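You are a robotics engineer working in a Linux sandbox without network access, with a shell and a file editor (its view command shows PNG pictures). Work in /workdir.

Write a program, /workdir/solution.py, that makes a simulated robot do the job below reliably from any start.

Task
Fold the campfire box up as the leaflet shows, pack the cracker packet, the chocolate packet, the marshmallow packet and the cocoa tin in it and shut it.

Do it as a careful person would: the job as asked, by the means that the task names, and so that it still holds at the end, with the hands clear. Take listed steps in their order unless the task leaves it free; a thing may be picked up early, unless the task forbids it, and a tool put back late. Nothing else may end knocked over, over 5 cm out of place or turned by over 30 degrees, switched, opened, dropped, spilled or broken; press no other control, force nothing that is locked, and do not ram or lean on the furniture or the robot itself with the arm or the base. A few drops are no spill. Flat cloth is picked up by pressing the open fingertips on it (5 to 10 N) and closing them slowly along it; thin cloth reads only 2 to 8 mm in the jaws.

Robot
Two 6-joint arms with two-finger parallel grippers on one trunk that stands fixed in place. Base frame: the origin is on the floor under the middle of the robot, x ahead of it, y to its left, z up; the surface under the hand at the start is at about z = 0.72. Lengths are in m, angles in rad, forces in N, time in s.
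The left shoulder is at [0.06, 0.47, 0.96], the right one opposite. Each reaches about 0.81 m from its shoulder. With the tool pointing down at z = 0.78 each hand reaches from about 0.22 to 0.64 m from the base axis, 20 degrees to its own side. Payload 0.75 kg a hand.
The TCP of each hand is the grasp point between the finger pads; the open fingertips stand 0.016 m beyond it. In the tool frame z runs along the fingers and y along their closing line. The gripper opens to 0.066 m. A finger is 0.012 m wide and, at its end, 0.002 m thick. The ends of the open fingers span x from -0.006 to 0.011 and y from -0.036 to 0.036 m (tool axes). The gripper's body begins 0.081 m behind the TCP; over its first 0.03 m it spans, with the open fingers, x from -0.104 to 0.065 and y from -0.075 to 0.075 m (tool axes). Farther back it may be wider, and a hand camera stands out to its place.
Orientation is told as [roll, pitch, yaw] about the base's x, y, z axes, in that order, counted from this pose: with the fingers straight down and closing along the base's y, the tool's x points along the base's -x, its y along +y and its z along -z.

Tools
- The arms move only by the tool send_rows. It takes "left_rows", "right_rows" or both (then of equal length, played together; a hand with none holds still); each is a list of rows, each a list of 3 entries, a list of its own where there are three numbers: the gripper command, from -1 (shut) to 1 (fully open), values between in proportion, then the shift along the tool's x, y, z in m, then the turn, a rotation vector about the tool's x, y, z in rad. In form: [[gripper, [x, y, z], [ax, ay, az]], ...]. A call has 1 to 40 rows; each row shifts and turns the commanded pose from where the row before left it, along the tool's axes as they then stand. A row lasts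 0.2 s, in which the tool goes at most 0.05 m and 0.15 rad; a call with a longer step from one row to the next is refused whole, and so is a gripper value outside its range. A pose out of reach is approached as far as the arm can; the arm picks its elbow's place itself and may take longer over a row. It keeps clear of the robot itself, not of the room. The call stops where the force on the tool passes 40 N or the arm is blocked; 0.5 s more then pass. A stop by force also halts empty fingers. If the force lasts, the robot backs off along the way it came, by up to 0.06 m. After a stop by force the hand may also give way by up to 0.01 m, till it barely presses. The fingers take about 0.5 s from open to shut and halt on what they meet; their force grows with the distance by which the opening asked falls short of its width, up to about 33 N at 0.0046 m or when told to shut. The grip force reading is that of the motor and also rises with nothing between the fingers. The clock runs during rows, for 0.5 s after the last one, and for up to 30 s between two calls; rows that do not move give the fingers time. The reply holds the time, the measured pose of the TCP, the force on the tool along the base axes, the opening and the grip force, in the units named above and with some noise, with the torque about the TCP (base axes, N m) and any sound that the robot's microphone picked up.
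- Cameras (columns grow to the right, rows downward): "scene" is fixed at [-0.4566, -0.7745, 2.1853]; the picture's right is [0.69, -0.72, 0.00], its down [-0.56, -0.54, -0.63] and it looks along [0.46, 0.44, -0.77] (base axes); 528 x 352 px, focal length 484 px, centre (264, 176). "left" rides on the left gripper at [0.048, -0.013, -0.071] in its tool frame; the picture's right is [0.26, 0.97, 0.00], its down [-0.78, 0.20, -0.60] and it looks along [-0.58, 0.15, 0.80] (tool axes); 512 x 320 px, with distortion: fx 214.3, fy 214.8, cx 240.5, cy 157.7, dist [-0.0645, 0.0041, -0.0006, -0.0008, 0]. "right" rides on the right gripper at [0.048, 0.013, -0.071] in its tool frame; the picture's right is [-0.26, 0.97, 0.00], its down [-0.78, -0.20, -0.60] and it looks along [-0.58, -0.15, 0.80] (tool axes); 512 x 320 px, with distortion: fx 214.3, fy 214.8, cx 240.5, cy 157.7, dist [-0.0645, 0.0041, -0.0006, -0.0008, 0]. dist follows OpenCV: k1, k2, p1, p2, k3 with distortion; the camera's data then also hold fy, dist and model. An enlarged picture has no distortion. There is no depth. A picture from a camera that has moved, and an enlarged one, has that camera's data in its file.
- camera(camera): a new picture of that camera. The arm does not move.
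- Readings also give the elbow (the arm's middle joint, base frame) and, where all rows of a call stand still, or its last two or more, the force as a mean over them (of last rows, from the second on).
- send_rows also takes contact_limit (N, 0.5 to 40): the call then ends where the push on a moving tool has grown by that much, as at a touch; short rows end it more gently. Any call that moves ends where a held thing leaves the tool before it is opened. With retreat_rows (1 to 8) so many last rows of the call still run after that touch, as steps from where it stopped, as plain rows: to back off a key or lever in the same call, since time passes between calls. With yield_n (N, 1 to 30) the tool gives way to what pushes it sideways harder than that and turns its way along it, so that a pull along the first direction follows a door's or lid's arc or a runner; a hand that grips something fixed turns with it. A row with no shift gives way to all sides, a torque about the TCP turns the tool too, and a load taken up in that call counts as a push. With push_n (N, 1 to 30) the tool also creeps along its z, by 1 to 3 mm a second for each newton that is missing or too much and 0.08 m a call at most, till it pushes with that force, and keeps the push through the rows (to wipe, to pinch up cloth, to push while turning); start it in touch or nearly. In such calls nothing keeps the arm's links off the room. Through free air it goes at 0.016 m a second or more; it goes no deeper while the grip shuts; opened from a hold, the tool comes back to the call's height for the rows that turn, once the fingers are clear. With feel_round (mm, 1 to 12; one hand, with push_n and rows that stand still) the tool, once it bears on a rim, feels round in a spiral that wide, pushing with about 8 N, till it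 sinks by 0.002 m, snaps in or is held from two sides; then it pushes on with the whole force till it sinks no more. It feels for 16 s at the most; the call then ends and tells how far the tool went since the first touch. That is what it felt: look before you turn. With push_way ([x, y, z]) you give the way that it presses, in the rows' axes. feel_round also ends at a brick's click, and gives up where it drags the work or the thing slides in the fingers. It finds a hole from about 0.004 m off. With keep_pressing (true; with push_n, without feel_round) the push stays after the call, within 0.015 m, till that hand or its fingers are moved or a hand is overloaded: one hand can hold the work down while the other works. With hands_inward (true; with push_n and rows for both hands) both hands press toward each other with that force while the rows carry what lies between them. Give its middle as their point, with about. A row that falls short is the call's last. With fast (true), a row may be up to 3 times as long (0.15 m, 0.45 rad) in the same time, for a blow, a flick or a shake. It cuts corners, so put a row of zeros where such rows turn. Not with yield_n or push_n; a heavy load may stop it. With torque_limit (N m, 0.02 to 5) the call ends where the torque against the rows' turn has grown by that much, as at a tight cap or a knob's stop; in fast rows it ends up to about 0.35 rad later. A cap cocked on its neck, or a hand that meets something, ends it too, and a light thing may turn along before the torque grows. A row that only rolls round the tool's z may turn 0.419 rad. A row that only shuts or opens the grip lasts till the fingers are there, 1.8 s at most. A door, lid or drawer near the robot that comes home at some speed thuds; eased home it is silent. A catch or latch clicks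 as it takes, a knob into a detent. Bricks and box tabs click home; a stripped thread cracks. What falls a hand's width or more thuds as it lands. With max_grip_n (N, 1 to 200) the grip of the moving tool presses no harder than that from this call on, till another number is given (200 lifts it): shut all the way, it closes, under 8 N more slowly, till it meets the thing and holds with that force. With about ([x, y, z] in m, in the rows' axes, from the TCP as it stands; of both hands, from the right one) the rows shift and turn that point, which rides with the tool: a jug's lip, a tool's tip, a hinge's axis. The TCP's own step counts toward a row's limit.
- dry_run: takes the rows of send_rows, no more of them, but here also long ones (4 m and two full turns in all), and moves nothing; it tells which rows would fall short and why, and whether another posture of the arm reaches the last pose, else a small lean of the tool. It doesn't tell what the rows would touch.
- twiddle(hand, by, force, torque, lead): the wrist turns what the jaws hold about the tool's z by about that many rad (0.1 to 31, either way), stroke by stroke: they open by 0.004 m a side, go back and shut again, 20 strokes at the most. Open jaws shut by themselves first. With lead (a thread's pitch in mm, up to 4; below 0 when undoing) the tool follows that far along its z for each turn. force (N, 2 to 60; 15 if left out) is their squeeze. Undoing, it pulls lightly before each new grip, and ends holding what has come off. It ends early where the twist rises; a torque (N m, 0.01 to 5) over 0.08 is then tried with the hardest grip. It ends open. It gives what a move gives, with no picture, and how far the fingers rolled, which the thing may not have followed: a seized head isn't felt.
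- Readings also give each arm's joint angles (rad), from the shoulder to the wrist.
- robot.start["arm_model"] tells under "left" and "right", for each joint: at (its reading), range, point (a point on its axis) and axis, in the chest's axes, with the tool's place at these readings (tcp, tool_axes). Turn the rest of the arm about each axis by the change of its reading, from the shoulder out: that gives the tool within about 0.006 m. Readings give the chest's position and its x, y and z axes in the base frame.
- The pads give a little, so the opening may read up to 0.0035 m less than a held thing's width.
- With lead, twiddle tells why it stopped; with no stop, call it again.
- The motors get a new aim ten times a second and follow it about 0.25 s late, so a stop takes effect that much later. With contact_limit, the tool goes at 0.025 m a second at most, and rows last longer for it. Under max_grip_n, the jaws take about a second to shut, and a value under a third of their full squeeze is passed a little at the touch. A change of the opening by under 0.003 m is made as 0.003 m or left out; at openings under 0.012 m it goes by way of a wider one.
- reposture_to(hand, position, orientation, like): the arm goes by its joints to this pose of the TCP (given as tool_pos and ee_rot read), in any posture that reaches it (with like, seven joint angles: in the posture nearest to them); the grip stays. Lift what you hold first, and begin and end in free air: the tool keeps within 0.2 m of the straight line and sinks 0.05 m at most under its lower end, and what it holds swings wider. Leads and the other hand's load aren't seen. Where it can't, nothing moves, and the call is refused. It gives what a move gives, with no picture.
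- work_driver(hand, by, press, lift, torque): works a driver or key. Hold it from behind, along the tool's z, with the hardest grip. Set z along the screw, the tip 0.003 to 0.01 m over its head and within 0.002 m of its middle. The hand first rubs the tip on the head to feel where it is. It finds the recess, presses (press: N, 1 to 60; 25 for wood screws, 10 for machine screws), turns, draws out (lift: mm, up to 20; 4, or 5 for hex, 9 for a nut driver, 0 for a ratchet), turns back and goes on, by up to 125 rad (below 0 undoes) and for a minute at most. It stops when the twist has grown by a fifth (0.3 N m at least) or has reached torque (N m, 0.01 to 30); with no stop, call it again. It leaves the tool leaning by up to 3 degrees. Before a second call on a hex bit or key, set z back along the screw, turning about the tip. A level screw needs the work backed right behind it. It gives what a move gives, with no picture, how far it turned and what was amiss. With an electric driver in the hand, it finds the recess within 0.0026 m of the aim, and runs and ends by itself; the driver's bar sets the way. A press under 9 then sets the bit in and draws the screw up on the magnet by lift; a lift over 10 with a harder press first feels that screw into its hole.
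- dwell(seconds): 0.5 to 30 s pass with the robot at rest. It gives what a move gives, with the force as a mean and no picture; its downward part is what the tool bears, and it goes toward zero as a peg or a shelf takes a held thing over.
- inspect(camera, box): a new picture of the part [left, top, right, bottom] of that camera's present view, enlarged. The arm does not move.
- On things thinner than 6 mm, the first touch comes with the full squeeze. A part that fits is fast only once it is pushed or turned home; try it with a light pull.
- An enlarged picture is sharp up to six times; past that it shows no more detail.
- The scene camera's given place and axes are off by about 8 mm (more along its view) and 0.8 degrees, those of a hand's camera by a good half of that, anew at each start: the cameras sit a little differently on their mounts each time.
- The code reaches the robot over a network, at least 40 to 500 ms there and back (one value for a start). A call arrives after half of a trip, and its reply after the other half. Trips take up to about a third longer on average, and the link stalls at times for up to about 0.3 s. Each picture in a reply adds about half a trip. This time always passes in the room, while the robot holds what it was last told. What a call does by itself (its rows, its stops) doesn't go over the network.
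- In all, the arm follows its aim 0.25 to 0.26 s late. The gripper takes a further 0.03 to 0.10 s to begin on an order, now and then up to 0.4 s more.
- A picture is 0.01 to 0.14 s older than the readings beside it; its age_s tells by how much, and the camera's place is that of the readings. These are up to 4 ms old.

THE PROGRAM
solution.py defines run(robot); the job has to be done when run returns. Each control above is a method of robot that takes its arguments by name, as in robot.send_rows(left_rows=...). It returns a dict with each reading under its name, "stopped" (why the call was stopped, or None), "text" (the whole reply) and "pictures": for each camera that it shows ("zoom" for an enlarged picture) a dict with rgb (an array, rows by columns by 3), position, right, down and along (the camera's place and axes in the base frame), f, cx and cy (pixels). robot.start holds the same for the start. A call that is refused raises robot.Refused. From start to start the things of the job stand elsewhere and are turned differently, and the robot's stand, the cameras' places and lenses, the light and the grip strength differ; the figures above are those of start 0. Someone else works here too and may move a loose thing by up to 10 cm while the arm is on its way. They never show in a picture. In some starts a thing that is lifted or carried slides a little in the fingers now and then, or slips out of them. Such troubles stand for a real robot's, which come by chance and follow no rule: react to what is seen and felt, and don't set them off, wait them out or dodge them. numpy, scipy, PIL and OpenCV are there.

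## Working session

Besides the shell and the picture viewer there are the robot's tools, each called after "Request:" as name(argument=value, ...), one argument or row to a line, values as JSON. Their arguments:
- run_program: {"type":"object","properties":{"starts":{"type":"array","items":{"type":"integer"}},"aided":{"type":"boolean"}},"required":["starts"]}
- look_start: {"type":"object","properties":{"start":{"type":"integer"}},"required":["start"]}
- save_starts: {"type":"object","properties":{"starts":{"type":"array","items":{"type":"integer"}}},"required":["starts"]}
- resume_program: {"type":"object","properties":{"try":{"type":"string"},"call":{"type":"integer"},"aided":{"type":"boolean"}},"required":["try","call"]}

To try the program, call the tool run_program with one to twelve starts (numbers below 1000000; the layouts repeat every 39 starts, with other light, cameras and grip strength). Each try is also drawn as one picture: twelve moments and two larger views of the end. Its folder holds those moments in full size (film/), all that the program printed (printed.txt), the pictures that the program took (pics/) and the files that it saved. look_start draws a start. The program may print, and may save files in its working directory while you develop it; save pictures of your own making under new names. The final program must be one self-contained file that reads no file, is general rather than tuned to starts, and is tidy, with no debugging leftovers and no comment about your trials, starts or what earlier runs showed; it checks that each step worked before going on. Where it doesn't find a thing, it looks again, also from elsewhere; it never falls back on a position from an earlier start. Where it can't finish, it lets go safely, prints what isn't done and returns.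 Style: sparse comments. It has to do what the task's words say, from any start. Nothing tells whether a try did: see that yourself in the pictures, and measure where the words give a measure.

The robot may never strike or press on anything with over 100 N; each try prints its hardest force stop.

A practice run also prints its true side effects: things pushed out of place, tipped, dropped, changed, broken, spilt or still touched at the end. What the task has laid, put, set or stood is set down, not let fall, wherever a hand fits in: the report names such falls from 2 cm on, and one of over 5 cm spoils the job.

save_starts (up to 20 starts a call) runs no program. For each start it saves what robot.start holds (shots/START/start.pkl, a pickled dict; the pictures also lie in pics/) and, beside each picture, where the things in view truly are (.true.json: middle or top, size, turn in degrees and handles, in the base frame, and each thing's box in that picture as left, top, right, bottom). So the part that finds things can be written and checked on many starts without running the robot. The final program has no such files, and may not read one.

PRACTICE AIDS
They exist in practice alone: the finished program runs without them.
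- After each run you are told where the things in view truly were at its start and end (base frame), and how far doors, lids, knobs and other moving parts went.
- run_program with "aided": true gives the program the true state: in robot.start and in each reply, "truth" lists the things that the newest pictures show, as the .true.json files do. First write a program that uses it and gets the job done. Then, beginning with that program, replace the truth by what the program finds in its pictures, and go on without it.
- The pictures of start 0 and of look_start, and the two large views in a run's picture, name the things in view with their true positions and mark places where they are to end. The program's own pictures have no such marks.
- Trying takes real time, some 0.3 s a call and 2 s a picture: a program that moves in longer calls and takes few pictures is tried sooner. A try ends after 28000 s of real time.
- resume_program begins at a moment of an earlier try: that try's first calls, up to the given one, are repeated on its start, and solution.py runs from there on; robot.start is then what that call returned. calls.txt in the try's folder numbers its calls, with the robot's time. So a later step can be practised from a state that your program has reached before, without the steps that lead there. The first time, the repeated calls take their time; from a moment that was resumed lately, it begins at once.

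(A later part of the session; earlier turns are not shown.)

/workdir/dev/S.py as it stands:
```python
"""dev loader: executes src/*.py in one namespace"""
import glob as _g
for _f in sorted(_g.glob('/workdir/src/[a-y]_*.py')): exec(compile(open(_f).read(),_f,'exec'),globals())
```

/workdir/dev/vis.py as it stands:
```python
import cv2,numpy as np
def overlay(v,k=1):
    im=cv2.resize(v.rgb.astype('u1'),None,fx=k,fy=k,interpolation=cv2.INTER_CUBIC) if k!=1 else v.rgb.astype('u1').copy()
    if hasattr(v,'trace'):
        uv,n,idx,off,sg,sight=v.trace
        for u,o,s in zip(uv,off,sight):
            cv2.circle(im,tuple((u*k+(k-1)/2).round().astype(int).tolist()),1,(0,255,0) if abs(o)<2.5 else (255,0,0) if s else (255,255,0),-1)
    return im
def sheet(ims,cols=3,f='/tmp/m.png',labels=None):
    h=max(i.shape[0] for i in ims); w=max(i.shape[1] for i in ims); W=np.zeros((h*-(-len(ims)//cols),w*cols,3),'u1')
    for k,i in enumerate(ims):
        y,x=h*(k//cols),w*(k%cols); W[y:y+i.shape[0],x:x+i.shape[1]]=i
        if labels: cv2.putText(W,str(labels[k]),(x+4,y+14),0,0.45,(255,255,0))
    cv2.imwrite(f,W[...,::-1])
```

```bash
cd /workdir; cat dev/build.py; cat dev/st
```

```text
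"""python dev/build.py final | dev [ck step]"""
import sys,glob
if sys.argv[1]=='final':
    parts=[''.join(l for l in open(f) if not l.rstrip().endswith('# dev')).strip('\n') for f in sorted(glob.glob('/workdir/src/[a-z]_*.py'))]
    out='\n\n\n'.join(parts)+'\n'
else:
    ck=sys.argv[2] if len(sys.argv)>2 else None; first=int(sys.argv[3]) if ck else 0; last=int(sys.argv[4]) if len(sys.argv)>4 else 8
    out=f'''import sys,os; sys.path.insert(0,'/workdir/dev')
import H
from H import *
def run(robot):
    resumed=robot.start['clock']>1
    j=start(robot,{ck!r} if resumed else None); guard(lambda:job(j,list(STEPS.values())[{first}*resumed:{last}]))
def job(j,steps):
    for step in steps:
        trouble=j.attempt(step)
        if trouble: print('NOTE GAVE UP',step.__name__,trouble); return
        checkpoint(step.__name__); print('NOTE real',time.strftime('%H:%M:%S'),'clock',round(j.reply['clock']))
'''
open('/workdir/solution.py','w').write(out)
#!/bin/bash
for d in runs/$1_*; do echo -n "${d#runs/}: "; grep -E "NOTE (trouble|GAVE)|CHECKPOINT|Error" $d/out.txt | sed -E 's/CHECKPOINT //; s/NOTE //' | cut -c1-110 | tr '\n' ';'; echo; done
```

```bash
cd /workdir; cat dev/H.py; cat dev/pic.py; cat dev/sub.py; ls runs | tail -12; ls runs/081_start3
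```

```text
"""dev harness: loads src, logs every move and every view to out.txt"""
import sys,os,pickle,inspect,time,re
HIDE=None
sys.path.insert(0,'/workdir/dev')
import S
from S import *
from vis import overlay
J=None
def truth(): return {t['name'].replace('campfire ',''):t for t in J.reply.get('truth',[])}
def angles():
    return ' '.join(sorted(f"{''.join(w[0] for w in t['name'].split()[2:])}={t['now']:.0f}" for t in J.reply.get('truth',[]) if abs(t.get('now',0))>0.5 and not (HIDE and re.search(HIDE,t['name']))))
def boxtxt():
    b=truth().get('box')
    if not b: return ''
    w=J.world['box']; e=rz(-w[2])[:2,:2]@(np.array(b['centre'][:2])-w[:2])*1000
    return 'b[%.0f %.0f %.0f%s]'%(*e,np.degrees(wrap(rad(b['yaw'])-w[2])),' t%.0f'%b['tilt'] if b['tilt'] else '')
def caller():
    fr=[f for f in inspect.stack(0)[2:] if f.function not in('go','_go','<listcomp>','<lambda>')]
    st=next((f.frame.f_locals[k] for f in fr for k in ('self','s') if isinstance(f.frame.f_locals.get(k),Stance)),None)
    return fr[0].function+(':'+fr[1].function if fr[0].function in('travel','see','measure') else ''),st
N=[0]; TR={}
def notes(): return [l[:110] for l in J.reply['text'].split('\n') if not l.startswith(('left_','right_','left joints','right joints','chest','clock','stops so'))]
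def short(c): return c if isinstance(c,str) else ('l' if c[1]<0 else 'r')+''.join(w[0] for w in c[0].split())
def install(job):
    global J
    J=job; sys.stdout=open('out.txt','w',buffering=1); os.makedirs('ov',exist_ok=True)
    go0,see0,match0=Rig.go,World.choose,World.match
    def _go(self,moves,*a,**k):
        err=None
        try: go0(self,moves,*a,**k)
        except Failed as e: err=e
        name,st=caller(); o='#%d %.0f %s'%(N[0],self.reply['clock'],name); B=rz(self.world['box'][2])
        f=lambda v,d=0:' '.join('%.*f'%(d,x) for x in v)
        for arm in moves:
            if st and st.arm is arm:
                _,out,ax=st.frame(); T=(arm.torque-np.cross(TIP*arm.pose()[1][:,2],arm.force))@ax
                o+=' %s A[%s] B[%s] o%.1f S%.0f F[%.0f %.0f %.0f] T%.2f'%(arm.name[0],f(st.finger(),1),f(st.finger(1)[:2],1),arm.opening,self.reply[arm.name+'_finger_force'],arm.force@out,arm.force@ax,arm.force[2],T)
            else:
                p=arm.pose()[0]; o+=' %s[%s] e[%s] F[%s] o%.0f'%(arm.name[0],f((p-self.world.point(0,0))@B*1000),f((p-arm.pose(arm.aim)[0])@B*1000,1),f(arm.force@B),arm.opening)
        note=[l[:110] for l in self.reply['text'].split('\n') if not l.startswith(('left_','right_','left joints','right joints','chest','clock','stops so'))]
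        print(o,angles(),boxtxt(),'ERR %s'%err if err else '',note or '')
        if err: raise err
    def _match(self,view,thing):
        r=match0(self,view,thing); k=r[2]*r[3]**2
        if k>=getattr(view,'bestk',-1): view.bestk=k; view.best=(r[2],r[3]); cv2.imwrite('ov/%03d_%s.png'%(view.no,thing.split()[0]),overlay(view)[...,::-1])
        return r
    def report(view,ok,extra=''):
        w=J.world; print('  VIEW %d %s %s n%d %.2f'%(view.no,view.hand or 'scene','ok' if ok else 'BAD',*getattr(view,'best',(0,0))),extra,'|',angles(),boxtxt())
    def _see(self,view,thing='box',*a,**k):
        view.bestk=-1; ok=see0(self,view,thing,*a,**k); t=truth().get(thing)
        if not ok and not os.path.exists('ov/%03d.pkl'%view.no):
            import copy; v=copy.copy(view); v.rgb=v.rgb.round().astype('u1'); pickle.dump((v,self,thing,TR),open('ov/%03d.pkl'%view.no,'wb'))
        report(view,ok,' '.join('%s=%.0f'%(short(c),self.angle(c)) for c in CREASES if abs(self.angle(c))>1.5) if thing=='box' else thing+(' err[%.0f %.0f %.0f]'%(*(self[thing][:2]-t['centre'][:2])*1000,np.degrees(wrap(2*(self[thing][2]-rad(t['yaw'])))/2)) if t else '')); return ok
    grip0=Rig.grip
    def _grip(self,arm,*a,**k):
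        err=None
        try: grip0(self,arm,*a,**k)
        except Failed as e: err=e
        name,st=caller()
        print('#%d grip'%N[0],('A[%.1f %.1f] B[%.1f %.1f] '%(*st.finger()[:2],*st.finger(1)[:2]) if st else '')+'o%.1f S%.0f Fz%.0f'%(arm.opening,self.reply[arm.name+'_finger_force'],arm.force[2]),angles(),boxtxt(),'ERR %s'%err if err else '',notes() or '')
        if err: raise err
    Rig.grip=_grip
    init0=View.__init__
    def _init(self,*a,**k): init0(self,*a,**k); self.no=N[0]
    Rig.go,World.choose,World.match,View.__init__=_go,_see,_match,_init
class Counted:
    def __init__(s,robot): s.r=robot; s.start=robot.start; s.Refused=robot.Refused
    def __getattr__(s,n):
        f=getattr(s.r,n)
        def g(**k):
            N[0]+=1; r=f(**k); TR.update({t['name']:t for t in r.get('truth',[])}); return r
        return g
def checkpoint(name):
    d={k:v for k,v in J.__dict__.items() if k not in('robot','reply')}
    pickle.dump((N[0],d),open('ck_%s.pkl'%name,'wb')); print('CHECKPOINT',name,N[0])
def start(robot,ck=None):
    job=Job.__new__(Job)
    if ck:
        N[0],d=pickle.load(open('/workdir/runs/'+ck,'rb')); job.__dict__.update(d); job.robot=Counted(robot); job.reply=robot.start; job.__dict__.setdefault('out',set())
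    else: job.__init__(Counted(robot))
    install(job); return job
def guard(f):
    import traceback
    try: f()
    except Exception: traceback.print_exc(file=sys.stdout)
import glob,cv2,numpy as np
def pic(run,call):
    cams=[int(l.split()[0]) for l in open(f'/workdir/runs/{run}/calls.txt') if l.split()[-1] in('camera','inspect')]
    fs=sorted((f for f in glob.glob(f'/workdir/runs/{run}/pics/*.png') if not f.split('/')[-1].startswith('000')),key=lambda f:int(f.split('/')[-1].split('_')[0]))
    assert len(fs)==len(cams),(len(fs),len(cams))
    return fs[cams.index(call)]
def grid(ims,cols=2,size=(512,320),out='/tmp/a.png'):
    ims=[cv2.resize(cv2.imread(i) if isinstance(i,str) else i,size) for i in ims]; ims+=[0*ims[0]]*(-len(ims)%cols)
    cv2.imwrite(out,np.vstack([np.hstack(ims[k:k+cols]) for k in range(0,len(ims),cols)]))
def sub(f,a,b):
    f='/workdir/'+f; s=open(f).read(); assert s.count(a)==1,(f,a,s.count(a)); open(f,'w').write(s.replace(a,b))
def between(f,a,b,new):
    f='/workdir/'+f; s=open(f).read(); i=s.index(a); k=s.index(b,i+1) if b else len(s); open(f,'w').write(s[:i]+new+s[k:])
080_start5
080_start6
080_start7
080_start9
081_start1
081_start27
081_start3
081_start38
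081_start5
081_start6
081_start7
081_start9
calls.txt
ck_crease_lid.pkl
ck_fill.pkl
ck_lock_front.pkl
ck_make_room.pkl
ck_raise_sides.pkl
ck_survey.pkl
ck_tuck_ears.pkl
film
film.png
out.txt
ov
pics
printed.txt
solution.py
```

```bash
cd /workdir; F='s/ e\[[^]]*\]//g; s/ T[-0-9.]+//; s/ (ls|rs|lfe|rfe|fw|iw|wt|front|top|inner)=[-0-9]+//g'; sed -n '/CHECKPOINT fill/,/NOTE trouble/p' runs/081_start3/out.txt | sed -E "$F" | cut -c1-190 | head -60
```

```text
CHECKPOINT fill 1159
NOTE real 17:42:58 clock 2277
  VIEW 1160 scene ok n294 1.00 flap=52 lbe=88 lw=92 rbe=90 rw=94 | lf=52 rlw=94 b[3 2 -0]
#1161 2283 travel:steady l A[-4.4 67.5 -37.9] B[-4.4 67.5] o0.0 S20 F[-1 2 2] lbe=89 rbe=81 b[3 2 -0]  
  VIEW 1162 left ok n65 0.98 flap=53 lbe=89 lw=92 rbe=90 rw=94 | lbe=89 rbe=81 b[3 -1 -0]
#1163 2284 trace l A[-3.6 62.6 -37.9] B[-3.6 62.6] o0.0 S20 F[4 -5 4] lbe=89 rbe=81 b[3 -1 -0]  
#1164 2285 trace l A[-6.0 59.8 -38.2] B[-6.0 59.8] o0.0 S20 F[-0 1 3] lbe=89 rbe=81 b[3 -1 -0]  
#1165 2287 steady l A[-6.5 53.9 -38.0] B[-6.5 53.9] o0.0 S20 F[4 -0 18] lbe=89 rbe=81 b[3 -1 -0]  
#1166 2291 travel:raise_lid r A[236.2 61.3 -37.4] B[263.0 40.8] o33.8 S0 F[0 2 3] lf=52 llw=92 b[3 -1 -0]  
  VIEW 1167 right ok n41 0.95 flap=53 lbe=89 lw=92 rbe=90 rw=94 | lf=52 llw=92 b[2 -1 -0]
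#1168 2293 raise_lid r A[214.4 31.9 -37.5] B[241.2 11.3] o33.8 S0 F[-0 4 4] lf=52 llw=92 rlw=94 b[2 -1 -0]  
#1169 grip A[226.3 21.9] B[228.1 20.5] o2.3 S11 Fz3 lf=53 llw=92 rlw=94 b[2 -1 -0]  
#1170 2301 raise_lid r A[183.9 132.5 -7.2] B[186.2 132.2] o2.3 S12 F[-3 -6 -2] l=23 lf=47 rlw=94 b[1 1 -0]  
#1171 2303 raise_lid r A[184.5 158.0 -13.5] B[233.6 146.3] o50.4 S0 F[-0 -1 -5] l=10 lf=47 rlw=94 b[1 1 -0]  
#1172 2307 travel:lay_lid r A[253.8 34.6 -44.6] B[253.8 34.6] o0.0 S20 F[-1 4 3] l=10 lf=47 rlw=94 b[1 1 -0]  
#1174 2309 travel:lay_lid r A[255.0 39.1 -44.2] B[255.0 39.1] o0.0 S20 F[-1 4 4] l=10 lf=47 llw=92 b[1 1 -0]  
#1175 2312 trace r A[198.9 9.9 -44.1] B[198.9 9.9] o0.0 S20 F[2 5 5] l=12 lf=48 llw=92 rlw=94 b[1 1 -0]  
#1176 2313 trace r A[192.2 26.1 -43.9] B[192.2 26.1] o0.0 S20 F[-0 -4 -6] l=15 lf=48 llw=92 rlw=94 b[1 1 -0]  
#1177 2314 trace r A[181.5 56.8 -43.8] B[181.5 56.8] o0.0 S21 F[-1 -6 -6] l=20 lf=48 llw=92 rlw=94 b[1 1 -0]  
#1178 2316 trace r A[162.5 91.6 -43.9] B[162.5 91.6] o0.0 S20 F[0 -0 -6] l=26 lf=48 llw=92 rlw=94 b[1 1 -0]  
#1179 2318 trace r A[138.4 119.7 -43.7] B[138.4 119.7] o0.0 S20 F[1 1 -6] l=33 lf=48 llw=92 rlw=94 b[1 1 -0]  
#1180 2319 trace r A[103.7 146.2 -43.9] B[103.7 146.2] o0.0 S21 F[1 -0 -6] l=44 lf=48 llw=92 rlw=94 b[1 1 -0]  
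#1181 2321 trace r A[64.7 170.4 -43.7] B[64.7 170.4] o0.0 S20 F[1 -0 -4] l=60 lf=48 llw=92 rlw=94 b[1 1 -0]  
#1182 2323 trace r A[35.6 152.8 -43.8] B[53.5 135.7] o24.8 S0 F[4 5 3] l=72 lf=48 llw=92 rlw=94 b[1 1 -0]  
#1183 2324 trace r A[18.5 130.2 -43.8] B[54.5 95.7] o49.9 S0 F[6 4 3] bw=24 l=82 lf=48 llw=92 rlw=94 b[1 1 -0]  
#1184 2326 trace r A[12.5 111.5 -44.0] B[59.5 66.1] o65.3 S0 F[11 5 6] bw=29 l=83 lbe=113 llw=93 rlw=94 b[1 1 -0]  
#1185 2327 trace r A[-9.0 110.2 -44.4] B[37.8 64.4] o65.5 S0 F[7 0 5] bw=41 l=82 lbe=133 llw=107 rlw=103 b[1 1 -0]  
#1186 2328 trace r A[-26.9 105.2 -44.4] B[20.1 59.2] o65.8 S0 F[7 3 4] bw=48 l=85 lbe=139 llw=118 rlw=114 b[2 1 -0]  
#1187 2329 trace r A[-33.2 100.4 -44.2] B[14.0 54.5] o65.8 S0 F[10 4 9] bw=50 l=97 lf=48 llw=119 rlw=115 b[2 1 -0]  
#1188 2330 trace r A[-38.8 98.3 -44.5] B[7.9 52.4] o65.5 S0 F[16 9 17] bw=54 l=106 lbe=158 lf=48 llw=131 b[2 1 -0]  
#1189 2331 trace r A[-41.9 98.7 -45.3] B[3.7 52.7] o64.9 S0 F[21 14 28] bw=55 l=105 lbe=158 lf=48 llw=131 b[-2 -3 -0]  
#1190 2332 trace r A[-42.9 95.1 -45.0] B[3.7 48.4] o66.0 S0 F[-3 -4 -3] bw=34 l=100 lbe=154 llw=109 rlw=103 b[-3 -24 -0] ERR stopped in row 2 (right hand): the force on the tool passed its l
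NOTE trouble shut Stopped('stopped in row 2 (right hand): the force on the tool passed its limit at 40 N (the readings are from after the stop); the commanded pose is now the measured one')
```

```bash
cd /workdir; F='s/ e\[[^]]*\]//g; s/ T[-0-9.]+//; s/ (ls|rs|lfe|rfe|fw|iw|wt|front|top|inner|lbe|rbe|lw|rw)=[-0-9]+//g'; for s in 5 6 7; do echo == $s; sed -n '/CHECKPOINT fill/,/tuck_flap/p' runs/081_start$s/out.txt | sed -E "$F" | grep -E "raise_lid|trace|grip" | cut -c1-120 | head -26; done
```

```text
== 5
#944 1837 trace r A[-2.7 63.0 -38.1] B[-2.7 63.0] o0.0 S21 F[3 4 3] b[1 -2 -1]  
#945 1838 trace r A[-4.1 59.6 -38.0] B[-4.1 59.6] o0.0 S20 F[-1 -0 2] b[1 -2 -1]  
#947 1844 travel:raise_lid l A[234.5 63.2 -34.7] B[262.9 43.5] o34.5 S0 F[0 1 3] lf=56 llw=91 rlw=96 b[1 -2 -1]  
#949 1846 raise_lid l A[214.8 33.7 -34.4] B[243.3 14.2] o34.5 S0 F[1 -4 3] lf=56 llw=91 rlw=96 b[-2 2 -0]  
#950 grip A[227.5 23.8] B[229.3 22.6] o2.1 S14 Fz3 lf=56 llw=91 rlw=96 b[-2 2 -0]  
#951 1856 raise_lid l A[186.2 135.1 -4.7] B[188.3 134.9] o2.1 S14 F[-4 6 -3] l=4 lf=54 llw=91 rlw=96 b[-2 2 1]  
#952 1857 raise_lid l A[183.0 162.5 -10.7] B[231.9 153.3] o49.8 S0 F[-0 -0 -4] l=-2 lf=54 llw=91 rlw=96 b[-2 2 1]  
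#954 1864 trace l A[200.7 8.7 -44.1] B[200.7 8.7] o0.0 S26 F[1 -4 4] l=-1 lf=55 llw=91 rlw=96 b[-2 2 1]  
#955 1865 trace l A[194.0 27.6 -44.0] B[194.0 27.6] o0.0 S25 F[1 5 -6] lf=55 llw=91 rlw=96 b[-2 2 1]  
#956 1867 trace l A[181.9 58.9 -43.9] B[181.9 58.9] o0.0 S26 F[-0 6 -6] l=3 lf=55 llw=91 rlw=96 b[-2 2 1]  
#957 1869 trace l A[160.8 91.7 -44.1] B[160.8 91.7] o0.0 S26 F[2 -0 -6] l=6 lf=55 llw=91 rlw=96 b[-2 2 1]  
#958 1870 trace l A[137.3 119.2 -44.0] B[137.3 119.2] o0.0 S26 F[1 -2 -6] l=8 lf=55 llw=91 rlw=96 b[-2 2 1]  
#959 1872 trace l A[103.2 146.5 -44.1] B[103.2 146.5] o0.0 S26 F[1 -0 -5] l=11 lf=55 llw=91 rlw=96 b[-2 2 1]  
#960 1874 trace l A[63.2 171.1 -44.2] B[63.2 171.1] o0.0 S26 F[2 -4 -2] l=11 lf=55 llw=91 rlw=96 b[-2 2 1]  
#961 1876 trace l A[37.9 153.4 -44.2] B[55.7 136.1] o24.9 S0 F[5 -6 3] l=10 lf=55 llw=91 rlw=96 b[-2 2 1]  
#962 1877 trace l A[17.2 130.8 -44.3] B[52.9 96.0] o49.8 S0 F[3 -3 4] bw=79 l=9 lf=55 llw=91 rlw=96 b[-2 2 1]  
#963 1879 trace l A[3.4 107.6 -43.9] B[50.7 62.0] o65.7 S0 F[5 -5 2] bw=86 l=8 llw=91 rlw=96 b[-2 2 1]  
#964 1880 trace l A[-11.5 107.9 -44.1] B[35.7 62.2] o65.7 S0 F[7 -5 4] bw=90 l=15 llw=91 rlw=96 b[-2 2 -0]  
#965 1881 trace l A[-22.5 104.3 -44.0] B[24.8 58.6] o65.7 S0 F[7 -5 4] bw=90 l=26 llw=91 rlw=96 b[-2 2 -0]  
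#966 1882 trace l A[-31.2 100.3 -44.1] B[16.0 54.6] o65.7 S0 F[7 -3 4] bw=90 l=36 llw=91 rlw=96 b[-2 2 1]  
#967 1883 trace l A[-40.1 94.9 -44.1] B[7.1 49.2] o65.7 S0 F[6 -4 4] bw=90 l=45 lf=55 rlw=96 b[-2 2 1]  
#968 1884 trace l A[-44.2 90.4 -44.3] B[3.1 44.3] o66.0 S1 F[8 -5 5] bw=90 l=51 lf=55 rlw=96 b[-2 2 1]  
#969 1885 trace l A[-43.9 81.6 -44.4] B[3.3 35.4] o66.0 S1 F[4 -2 6] bw=90 l=58 lf=55 rlw=95 b[-2 2 1]  
#970 1886 trace l A[-43.7 78.8 -44.6] B[3.3 32.5] o66.0 S1 F[2 1 5] bw=90 l=60 lf=55 rlw=95 b[-2 2 1]  
#971 1887 trace r[1 -85 56] F[5 4 -6] o0 bw=90 l=62 lf=55 rlw=95 b[-2 1 1]  
#972 1888 trace r[1 -84 59] F[6 4 -5] o0 bw=90 l=62 lf=55 rlw=95 b[-2 1 1]  
== 6
#1052 2279 trace r A[-3.2 63.6 -38.1] B[-3.2 63.6] o0.0 S18 F[4 5 2] b[8 -4 -1]  
#1053 2280 trace r A[-3.8 59.0 -38.2] B[-3.8 59.0] o0.0 S19 F[3 3 2] b[8 -4 -1]  
#1055 2286 travel:raise_lid l A[231.4 62.5 -35.0] B[259.6 42.8] o34.4 S0 F[1 -3 4] lf=55 llw=93 rlw=95 b[8 -4 -1]  
#1057 2289 raise_lid l A[212.9 32.0 -34.8] B[241.1 12.4] o34.4 S0 F[1 -5 3] lf=55 llw=93 rlw=95 b[7 0 -0]  
#1058 grip A[225.9 22.0] B[227.7 20.8] o2.2 S14 Fz2 lf=56 llw=93 rlw=95 b[7 0 -1]  
#1059 2298 raise_lid l A[185.2 134.2 -4.1] B[187.4 134.0] o2.2 S14 F[-3 7 -2] l=4 lf=55 llw=93 rlw=95 b[8 0 -1]  
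#1060 2300 raise_lid l A[181.3 160.7 -10.4] B[230.3 151.7] o49.8 S0 F[-1 1 -5] l=-2 lf=54 rlw=95 b[8 1 -1]  
#1062 2307 trace l A[196.8 8.6 -44.4] B[196.8 8.6] o0.0 S20 F[1 -4 4] l=-1 lf=55 llw=93 rlw=95 b[8 1 -1]  
#1063 2309 trace l A[192.8 26.0 -43.7] B[192.8 26.0] o0.0 S19 F[1 -2 -4] lf=55 llw=93 rlw=95 b[8 1 -1]  
#1064 2311 trace l A[180.3 58.0 -43.9] B[180.3 58.0] o0.0 S18 F[-0 2 -5] l=2 lf=55 llw=93 rlw=95 b[8 1 -1]  
#1065 2312 trace l A[162.3 90.6 -43.6] B[162.3 90.6] o0.0 S20 F[1 -0 -5] l=5 lf=55 llw=93 rlw=95 b[8 1 -1]  
#1066 2314 trace l A[137.8 120.4 -43.8] B[137.8 120.4] o0.0 S19 F[2 -0 -6] l=8 lf=55 llw=93 rlw=95 b[8 1 -1]  
#1067 2316 trace l A[104.2 147.7 -43.7] B[104.2 147.7] o0.0 S19 F[1 1 -6] l=10 lf=55 llw=93 rlw=95 b[8 1 -1]  
#1068 2318 trace l A[64.6 170.9 -44.0] B[64.6 170.9] o0.0 S19 F[3 -5 -1] l=11 lf=55 llw=93 rlw=95 b[8 1 -1]  
#1069 2320 trace l A[34.6 151.5 -44.2] B[52.4 134.1] o24.9 S0 F[4 -5 2] l=10 lf=55 llw=93 rlw=95 b[8 1 -1]  
#1070 2322 trace l A[18.5 130.5 -44.4] B[54.1 95.7] o49.8 S0 F[4 -3 3] bw=79 l=9 lf=55 llw=93 rlw=95 b[8 1 -1]  
#1071 2324 trace l A[3.0 108.7 -44.3] B[50.2 62.7] o65.8 S0 F[4 -4 3] bw=87 l=8 rlw=95 b[8 1 -1]  
#1072 2325 trace l A[-11.2 106.3 -44.1] B[35.8 60.7] o65.5 S0 F[7 -6 3] bw=90 l=16 rlw=95 b[8 1 -1]  
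#1073 2326 trace l A[-22.3 104.6 -44.1] B[24.8 59.1] o65.5 S0 F[7 -5 3] bw=90 l=26 rlw=95 b[8 1 -1]  
#1074 2327 trace l A[-31.3 99.4 -43.9] B[16.0 54.0] o65.5 S0 F[7 -5 4] bw=90 l=36 rlw=95 b[8 1 -1]  
#1075 2329 trace l A[-38.8 95.0 -44.0] B[8.3 49.6] o65.5 S0 F[7 -4 4] bw=90 l=44 rlw=95 b[8 1 -1]  
#1076 2330 trace l A[-43.9 90.1 -44.1] B[3.4 44.4] o65.8 S0 F[6 -3 5] bw=90 l=51 lf=55 b[8 1 -1]  
#1077 2331 trace l A[-44.3 83.2 -44.2] B[3.1 37.1] o66.1 S0 F[8 -5 6] bw=90 l=57 lf=55 b[8 1 -1]  
#1078 2332 trace l A[-43.6 78.0 -44.4] B[3.6 31.7] o66.1 S0 F[4 -2 6] bw=90 l=61 lf=55 b[8 1 -1]  
#1079 2334 trace r[-1 -83 55] F[6 5 -6] o0 bw=90 l=62 lf=54 b[8 1 -1]  
#1080 2335 trace r[-2 -84 58] F[0 0 -5] o0 bw=90 l=62 lf=54 b[8 1 -1]  
== 7
#1258 2489 trace r A[-2.7 65.5 -38.0] B[-2.7 65.5] o0.0 S16 F[3 4 4] b[-5 -2 -1]  
#1259 2490 trace r A[-2.9 59.8 -38.2] B[-2.9 59.8] o0.0 S16 F[-0 0 3] b[-5 -2 -1]  
#1261 2497 travel:raise_lid l A[226.4 62.4 -27.2] B[256.9 46.7] o34.3 S0 F[0 -2 2] lf=56 rlw=96 b[-5 -2 -1]  
#1263 2499 raise_lid l A[210.1 31.6 -26.9] B[240.7 16.1] o34.3 S0 F[2 -6 3] lf=56 llw=93 rlw=96 b[-4 -0 0]  
#1264 grip A[223.5 23.3] B[225.5 22.3] o2.2 S12 Fz4 lf=62 llw=93 rlw=96 b[-4 -0 0]  
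#1265 2508 raise_lid l A[180.8 133.1 2.7] B[183.0 133.2] o2.2 S12 F[-5 8 -3] l=15 lf=58 llw=93 rlw=96 b[-5 -0 0]  
#1266 2509 raise_lid l A[172.0 157.7 -3.2] B[222.4 154.9] o50.5 S0 F[0 -0 -5] l=7 lf=56 rlw=96 b[-5 -0 0]  
#1268 2517 trace l A[198.2 7.3 -43.7] B[198.2 7.3] o0.0 S16 F[2 -3 4] l=7 lf=57 llw=93 rlw=96 b[-5 -0 0]  
#1269 2518 trace l A[192.7 25.7 -43.7] B[192.7 25.7] o0.0 S17 F[-1 5 -7] l=9 lf=56 llw=93 rlw=96 b[-5 -0 0]  
#1270 2520 trace l A[180.4 59.0 -43.8] B[180.4 59.0] o0.0 S17 F[-1 5 -6] l=13 lf=56 llw=93 rlw=96 b[-5 -0 0]  
#1271 2521 trace l A[161.7 90.4 -43.6] B[161.7 90.4] o0.0 S17 F[2 -1 -5] l=17 lf=56 llw=93 rlw=96 b[-5 -0 0]  
#1272 2523 trace l A[138.1 118.4 -43.8] B[138.1 118.4] o0.0 S17 F[-1 -0 -6] l=22 lf=56 llw=93 rlw=96 b[-5 -0 0]  
#1273 2525 trace l A[103.6 147.2 -43.5] B[103.6 147.2] o0.0 S16 F[1 1 -6] l=26 lf=56 llw=93 rlw=96 b[-5 -0 0]  
#1274 2527 trace l A[64.7 168.0 -43.4] B[64.7 168.0] o0.0 S16 F[2 -1 -4] l=27 lf=56 llw=93 rlw=96 b[-5 -0 0]  
#1275 2528 trace l A[36.0 154.2 -43.5] B[54.1 137.0] o25.0 S0 F[5 -6 2] l=28 lf=56 llw=93 rlw=96 b[-5 -0 0]  
#1276 2530 trace l A[18.7 130.1 -43.7] B[54.8 95.7] o49.8 S0 F[5 -3 3] bw=67 l=26 lf=56 llw=93 rlw=96 b[-5 -0 0]  
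#1277 2531 trace l A[3.0 108.0 -43.6] B[50.5 62.8] o65.5 S0 F[4 -4 4] bw=77 l=24 rlw=96 b[-5 -0 0]  
#1278 2532 trace l A[-14.4 106.8 -43.7] B[32.9 61.6] o65.5 S0 F[6 -5 3] bw=87 l=23 rlw=96 b[-5 -0 0]  
#1279 2534 trace l A[-23.6 104.9 -43.7] B[23.7 59.7] o65.5 S0 F[6 -5 3] bw=90 l=25 rlw=96 b[-5 -0 0]  
#1280 2534 trace l A[-32.7 99.9 -43.6] B[14.8 54.7] o65.5 S0 F[7 -5 5] bw=91 l=35 rlw=96 b[-5 -0 0]  
#1281 2536 trace l A[-38.8 95.5 -43.6] B[8.8 50.1] o65.8 S0 F[7 -6 5] bw=91 l=42 rlw=96 b[-5 -0 0]  
#1282 2537 trace l A[-44.3 89.8 -43.8] B[3.3 44.1] o66.0 S0 F[5 -5 5] bw=90 l=50 lf=56 b[-5 -0 0]  
#1283 2538 trace l A[-46.3 84.0 -44.2] B[1.0 38.0] o66.0 S0 F[-0 1 5] bw=90 l=56 lf=56 b[-5 -0 0]  
#1284 2538 trace l A[-43.7 77.4 -44.0] B[3.8 31.6] o66.0 S1 F[-2 2 4] bw=90 l=61 lf=56 b[-5 -0 0]  
#1285 2540 trace r[-0 -84 56] F[6 5 -5] o0 bw=90 l=62 lf=56 b[-5 -0 0]  
#1286 2541 trace r[-1 -84 60] F[0 1 -5] o0 bw=90 l=62 lf=56 b[-5 -0 0]  
```

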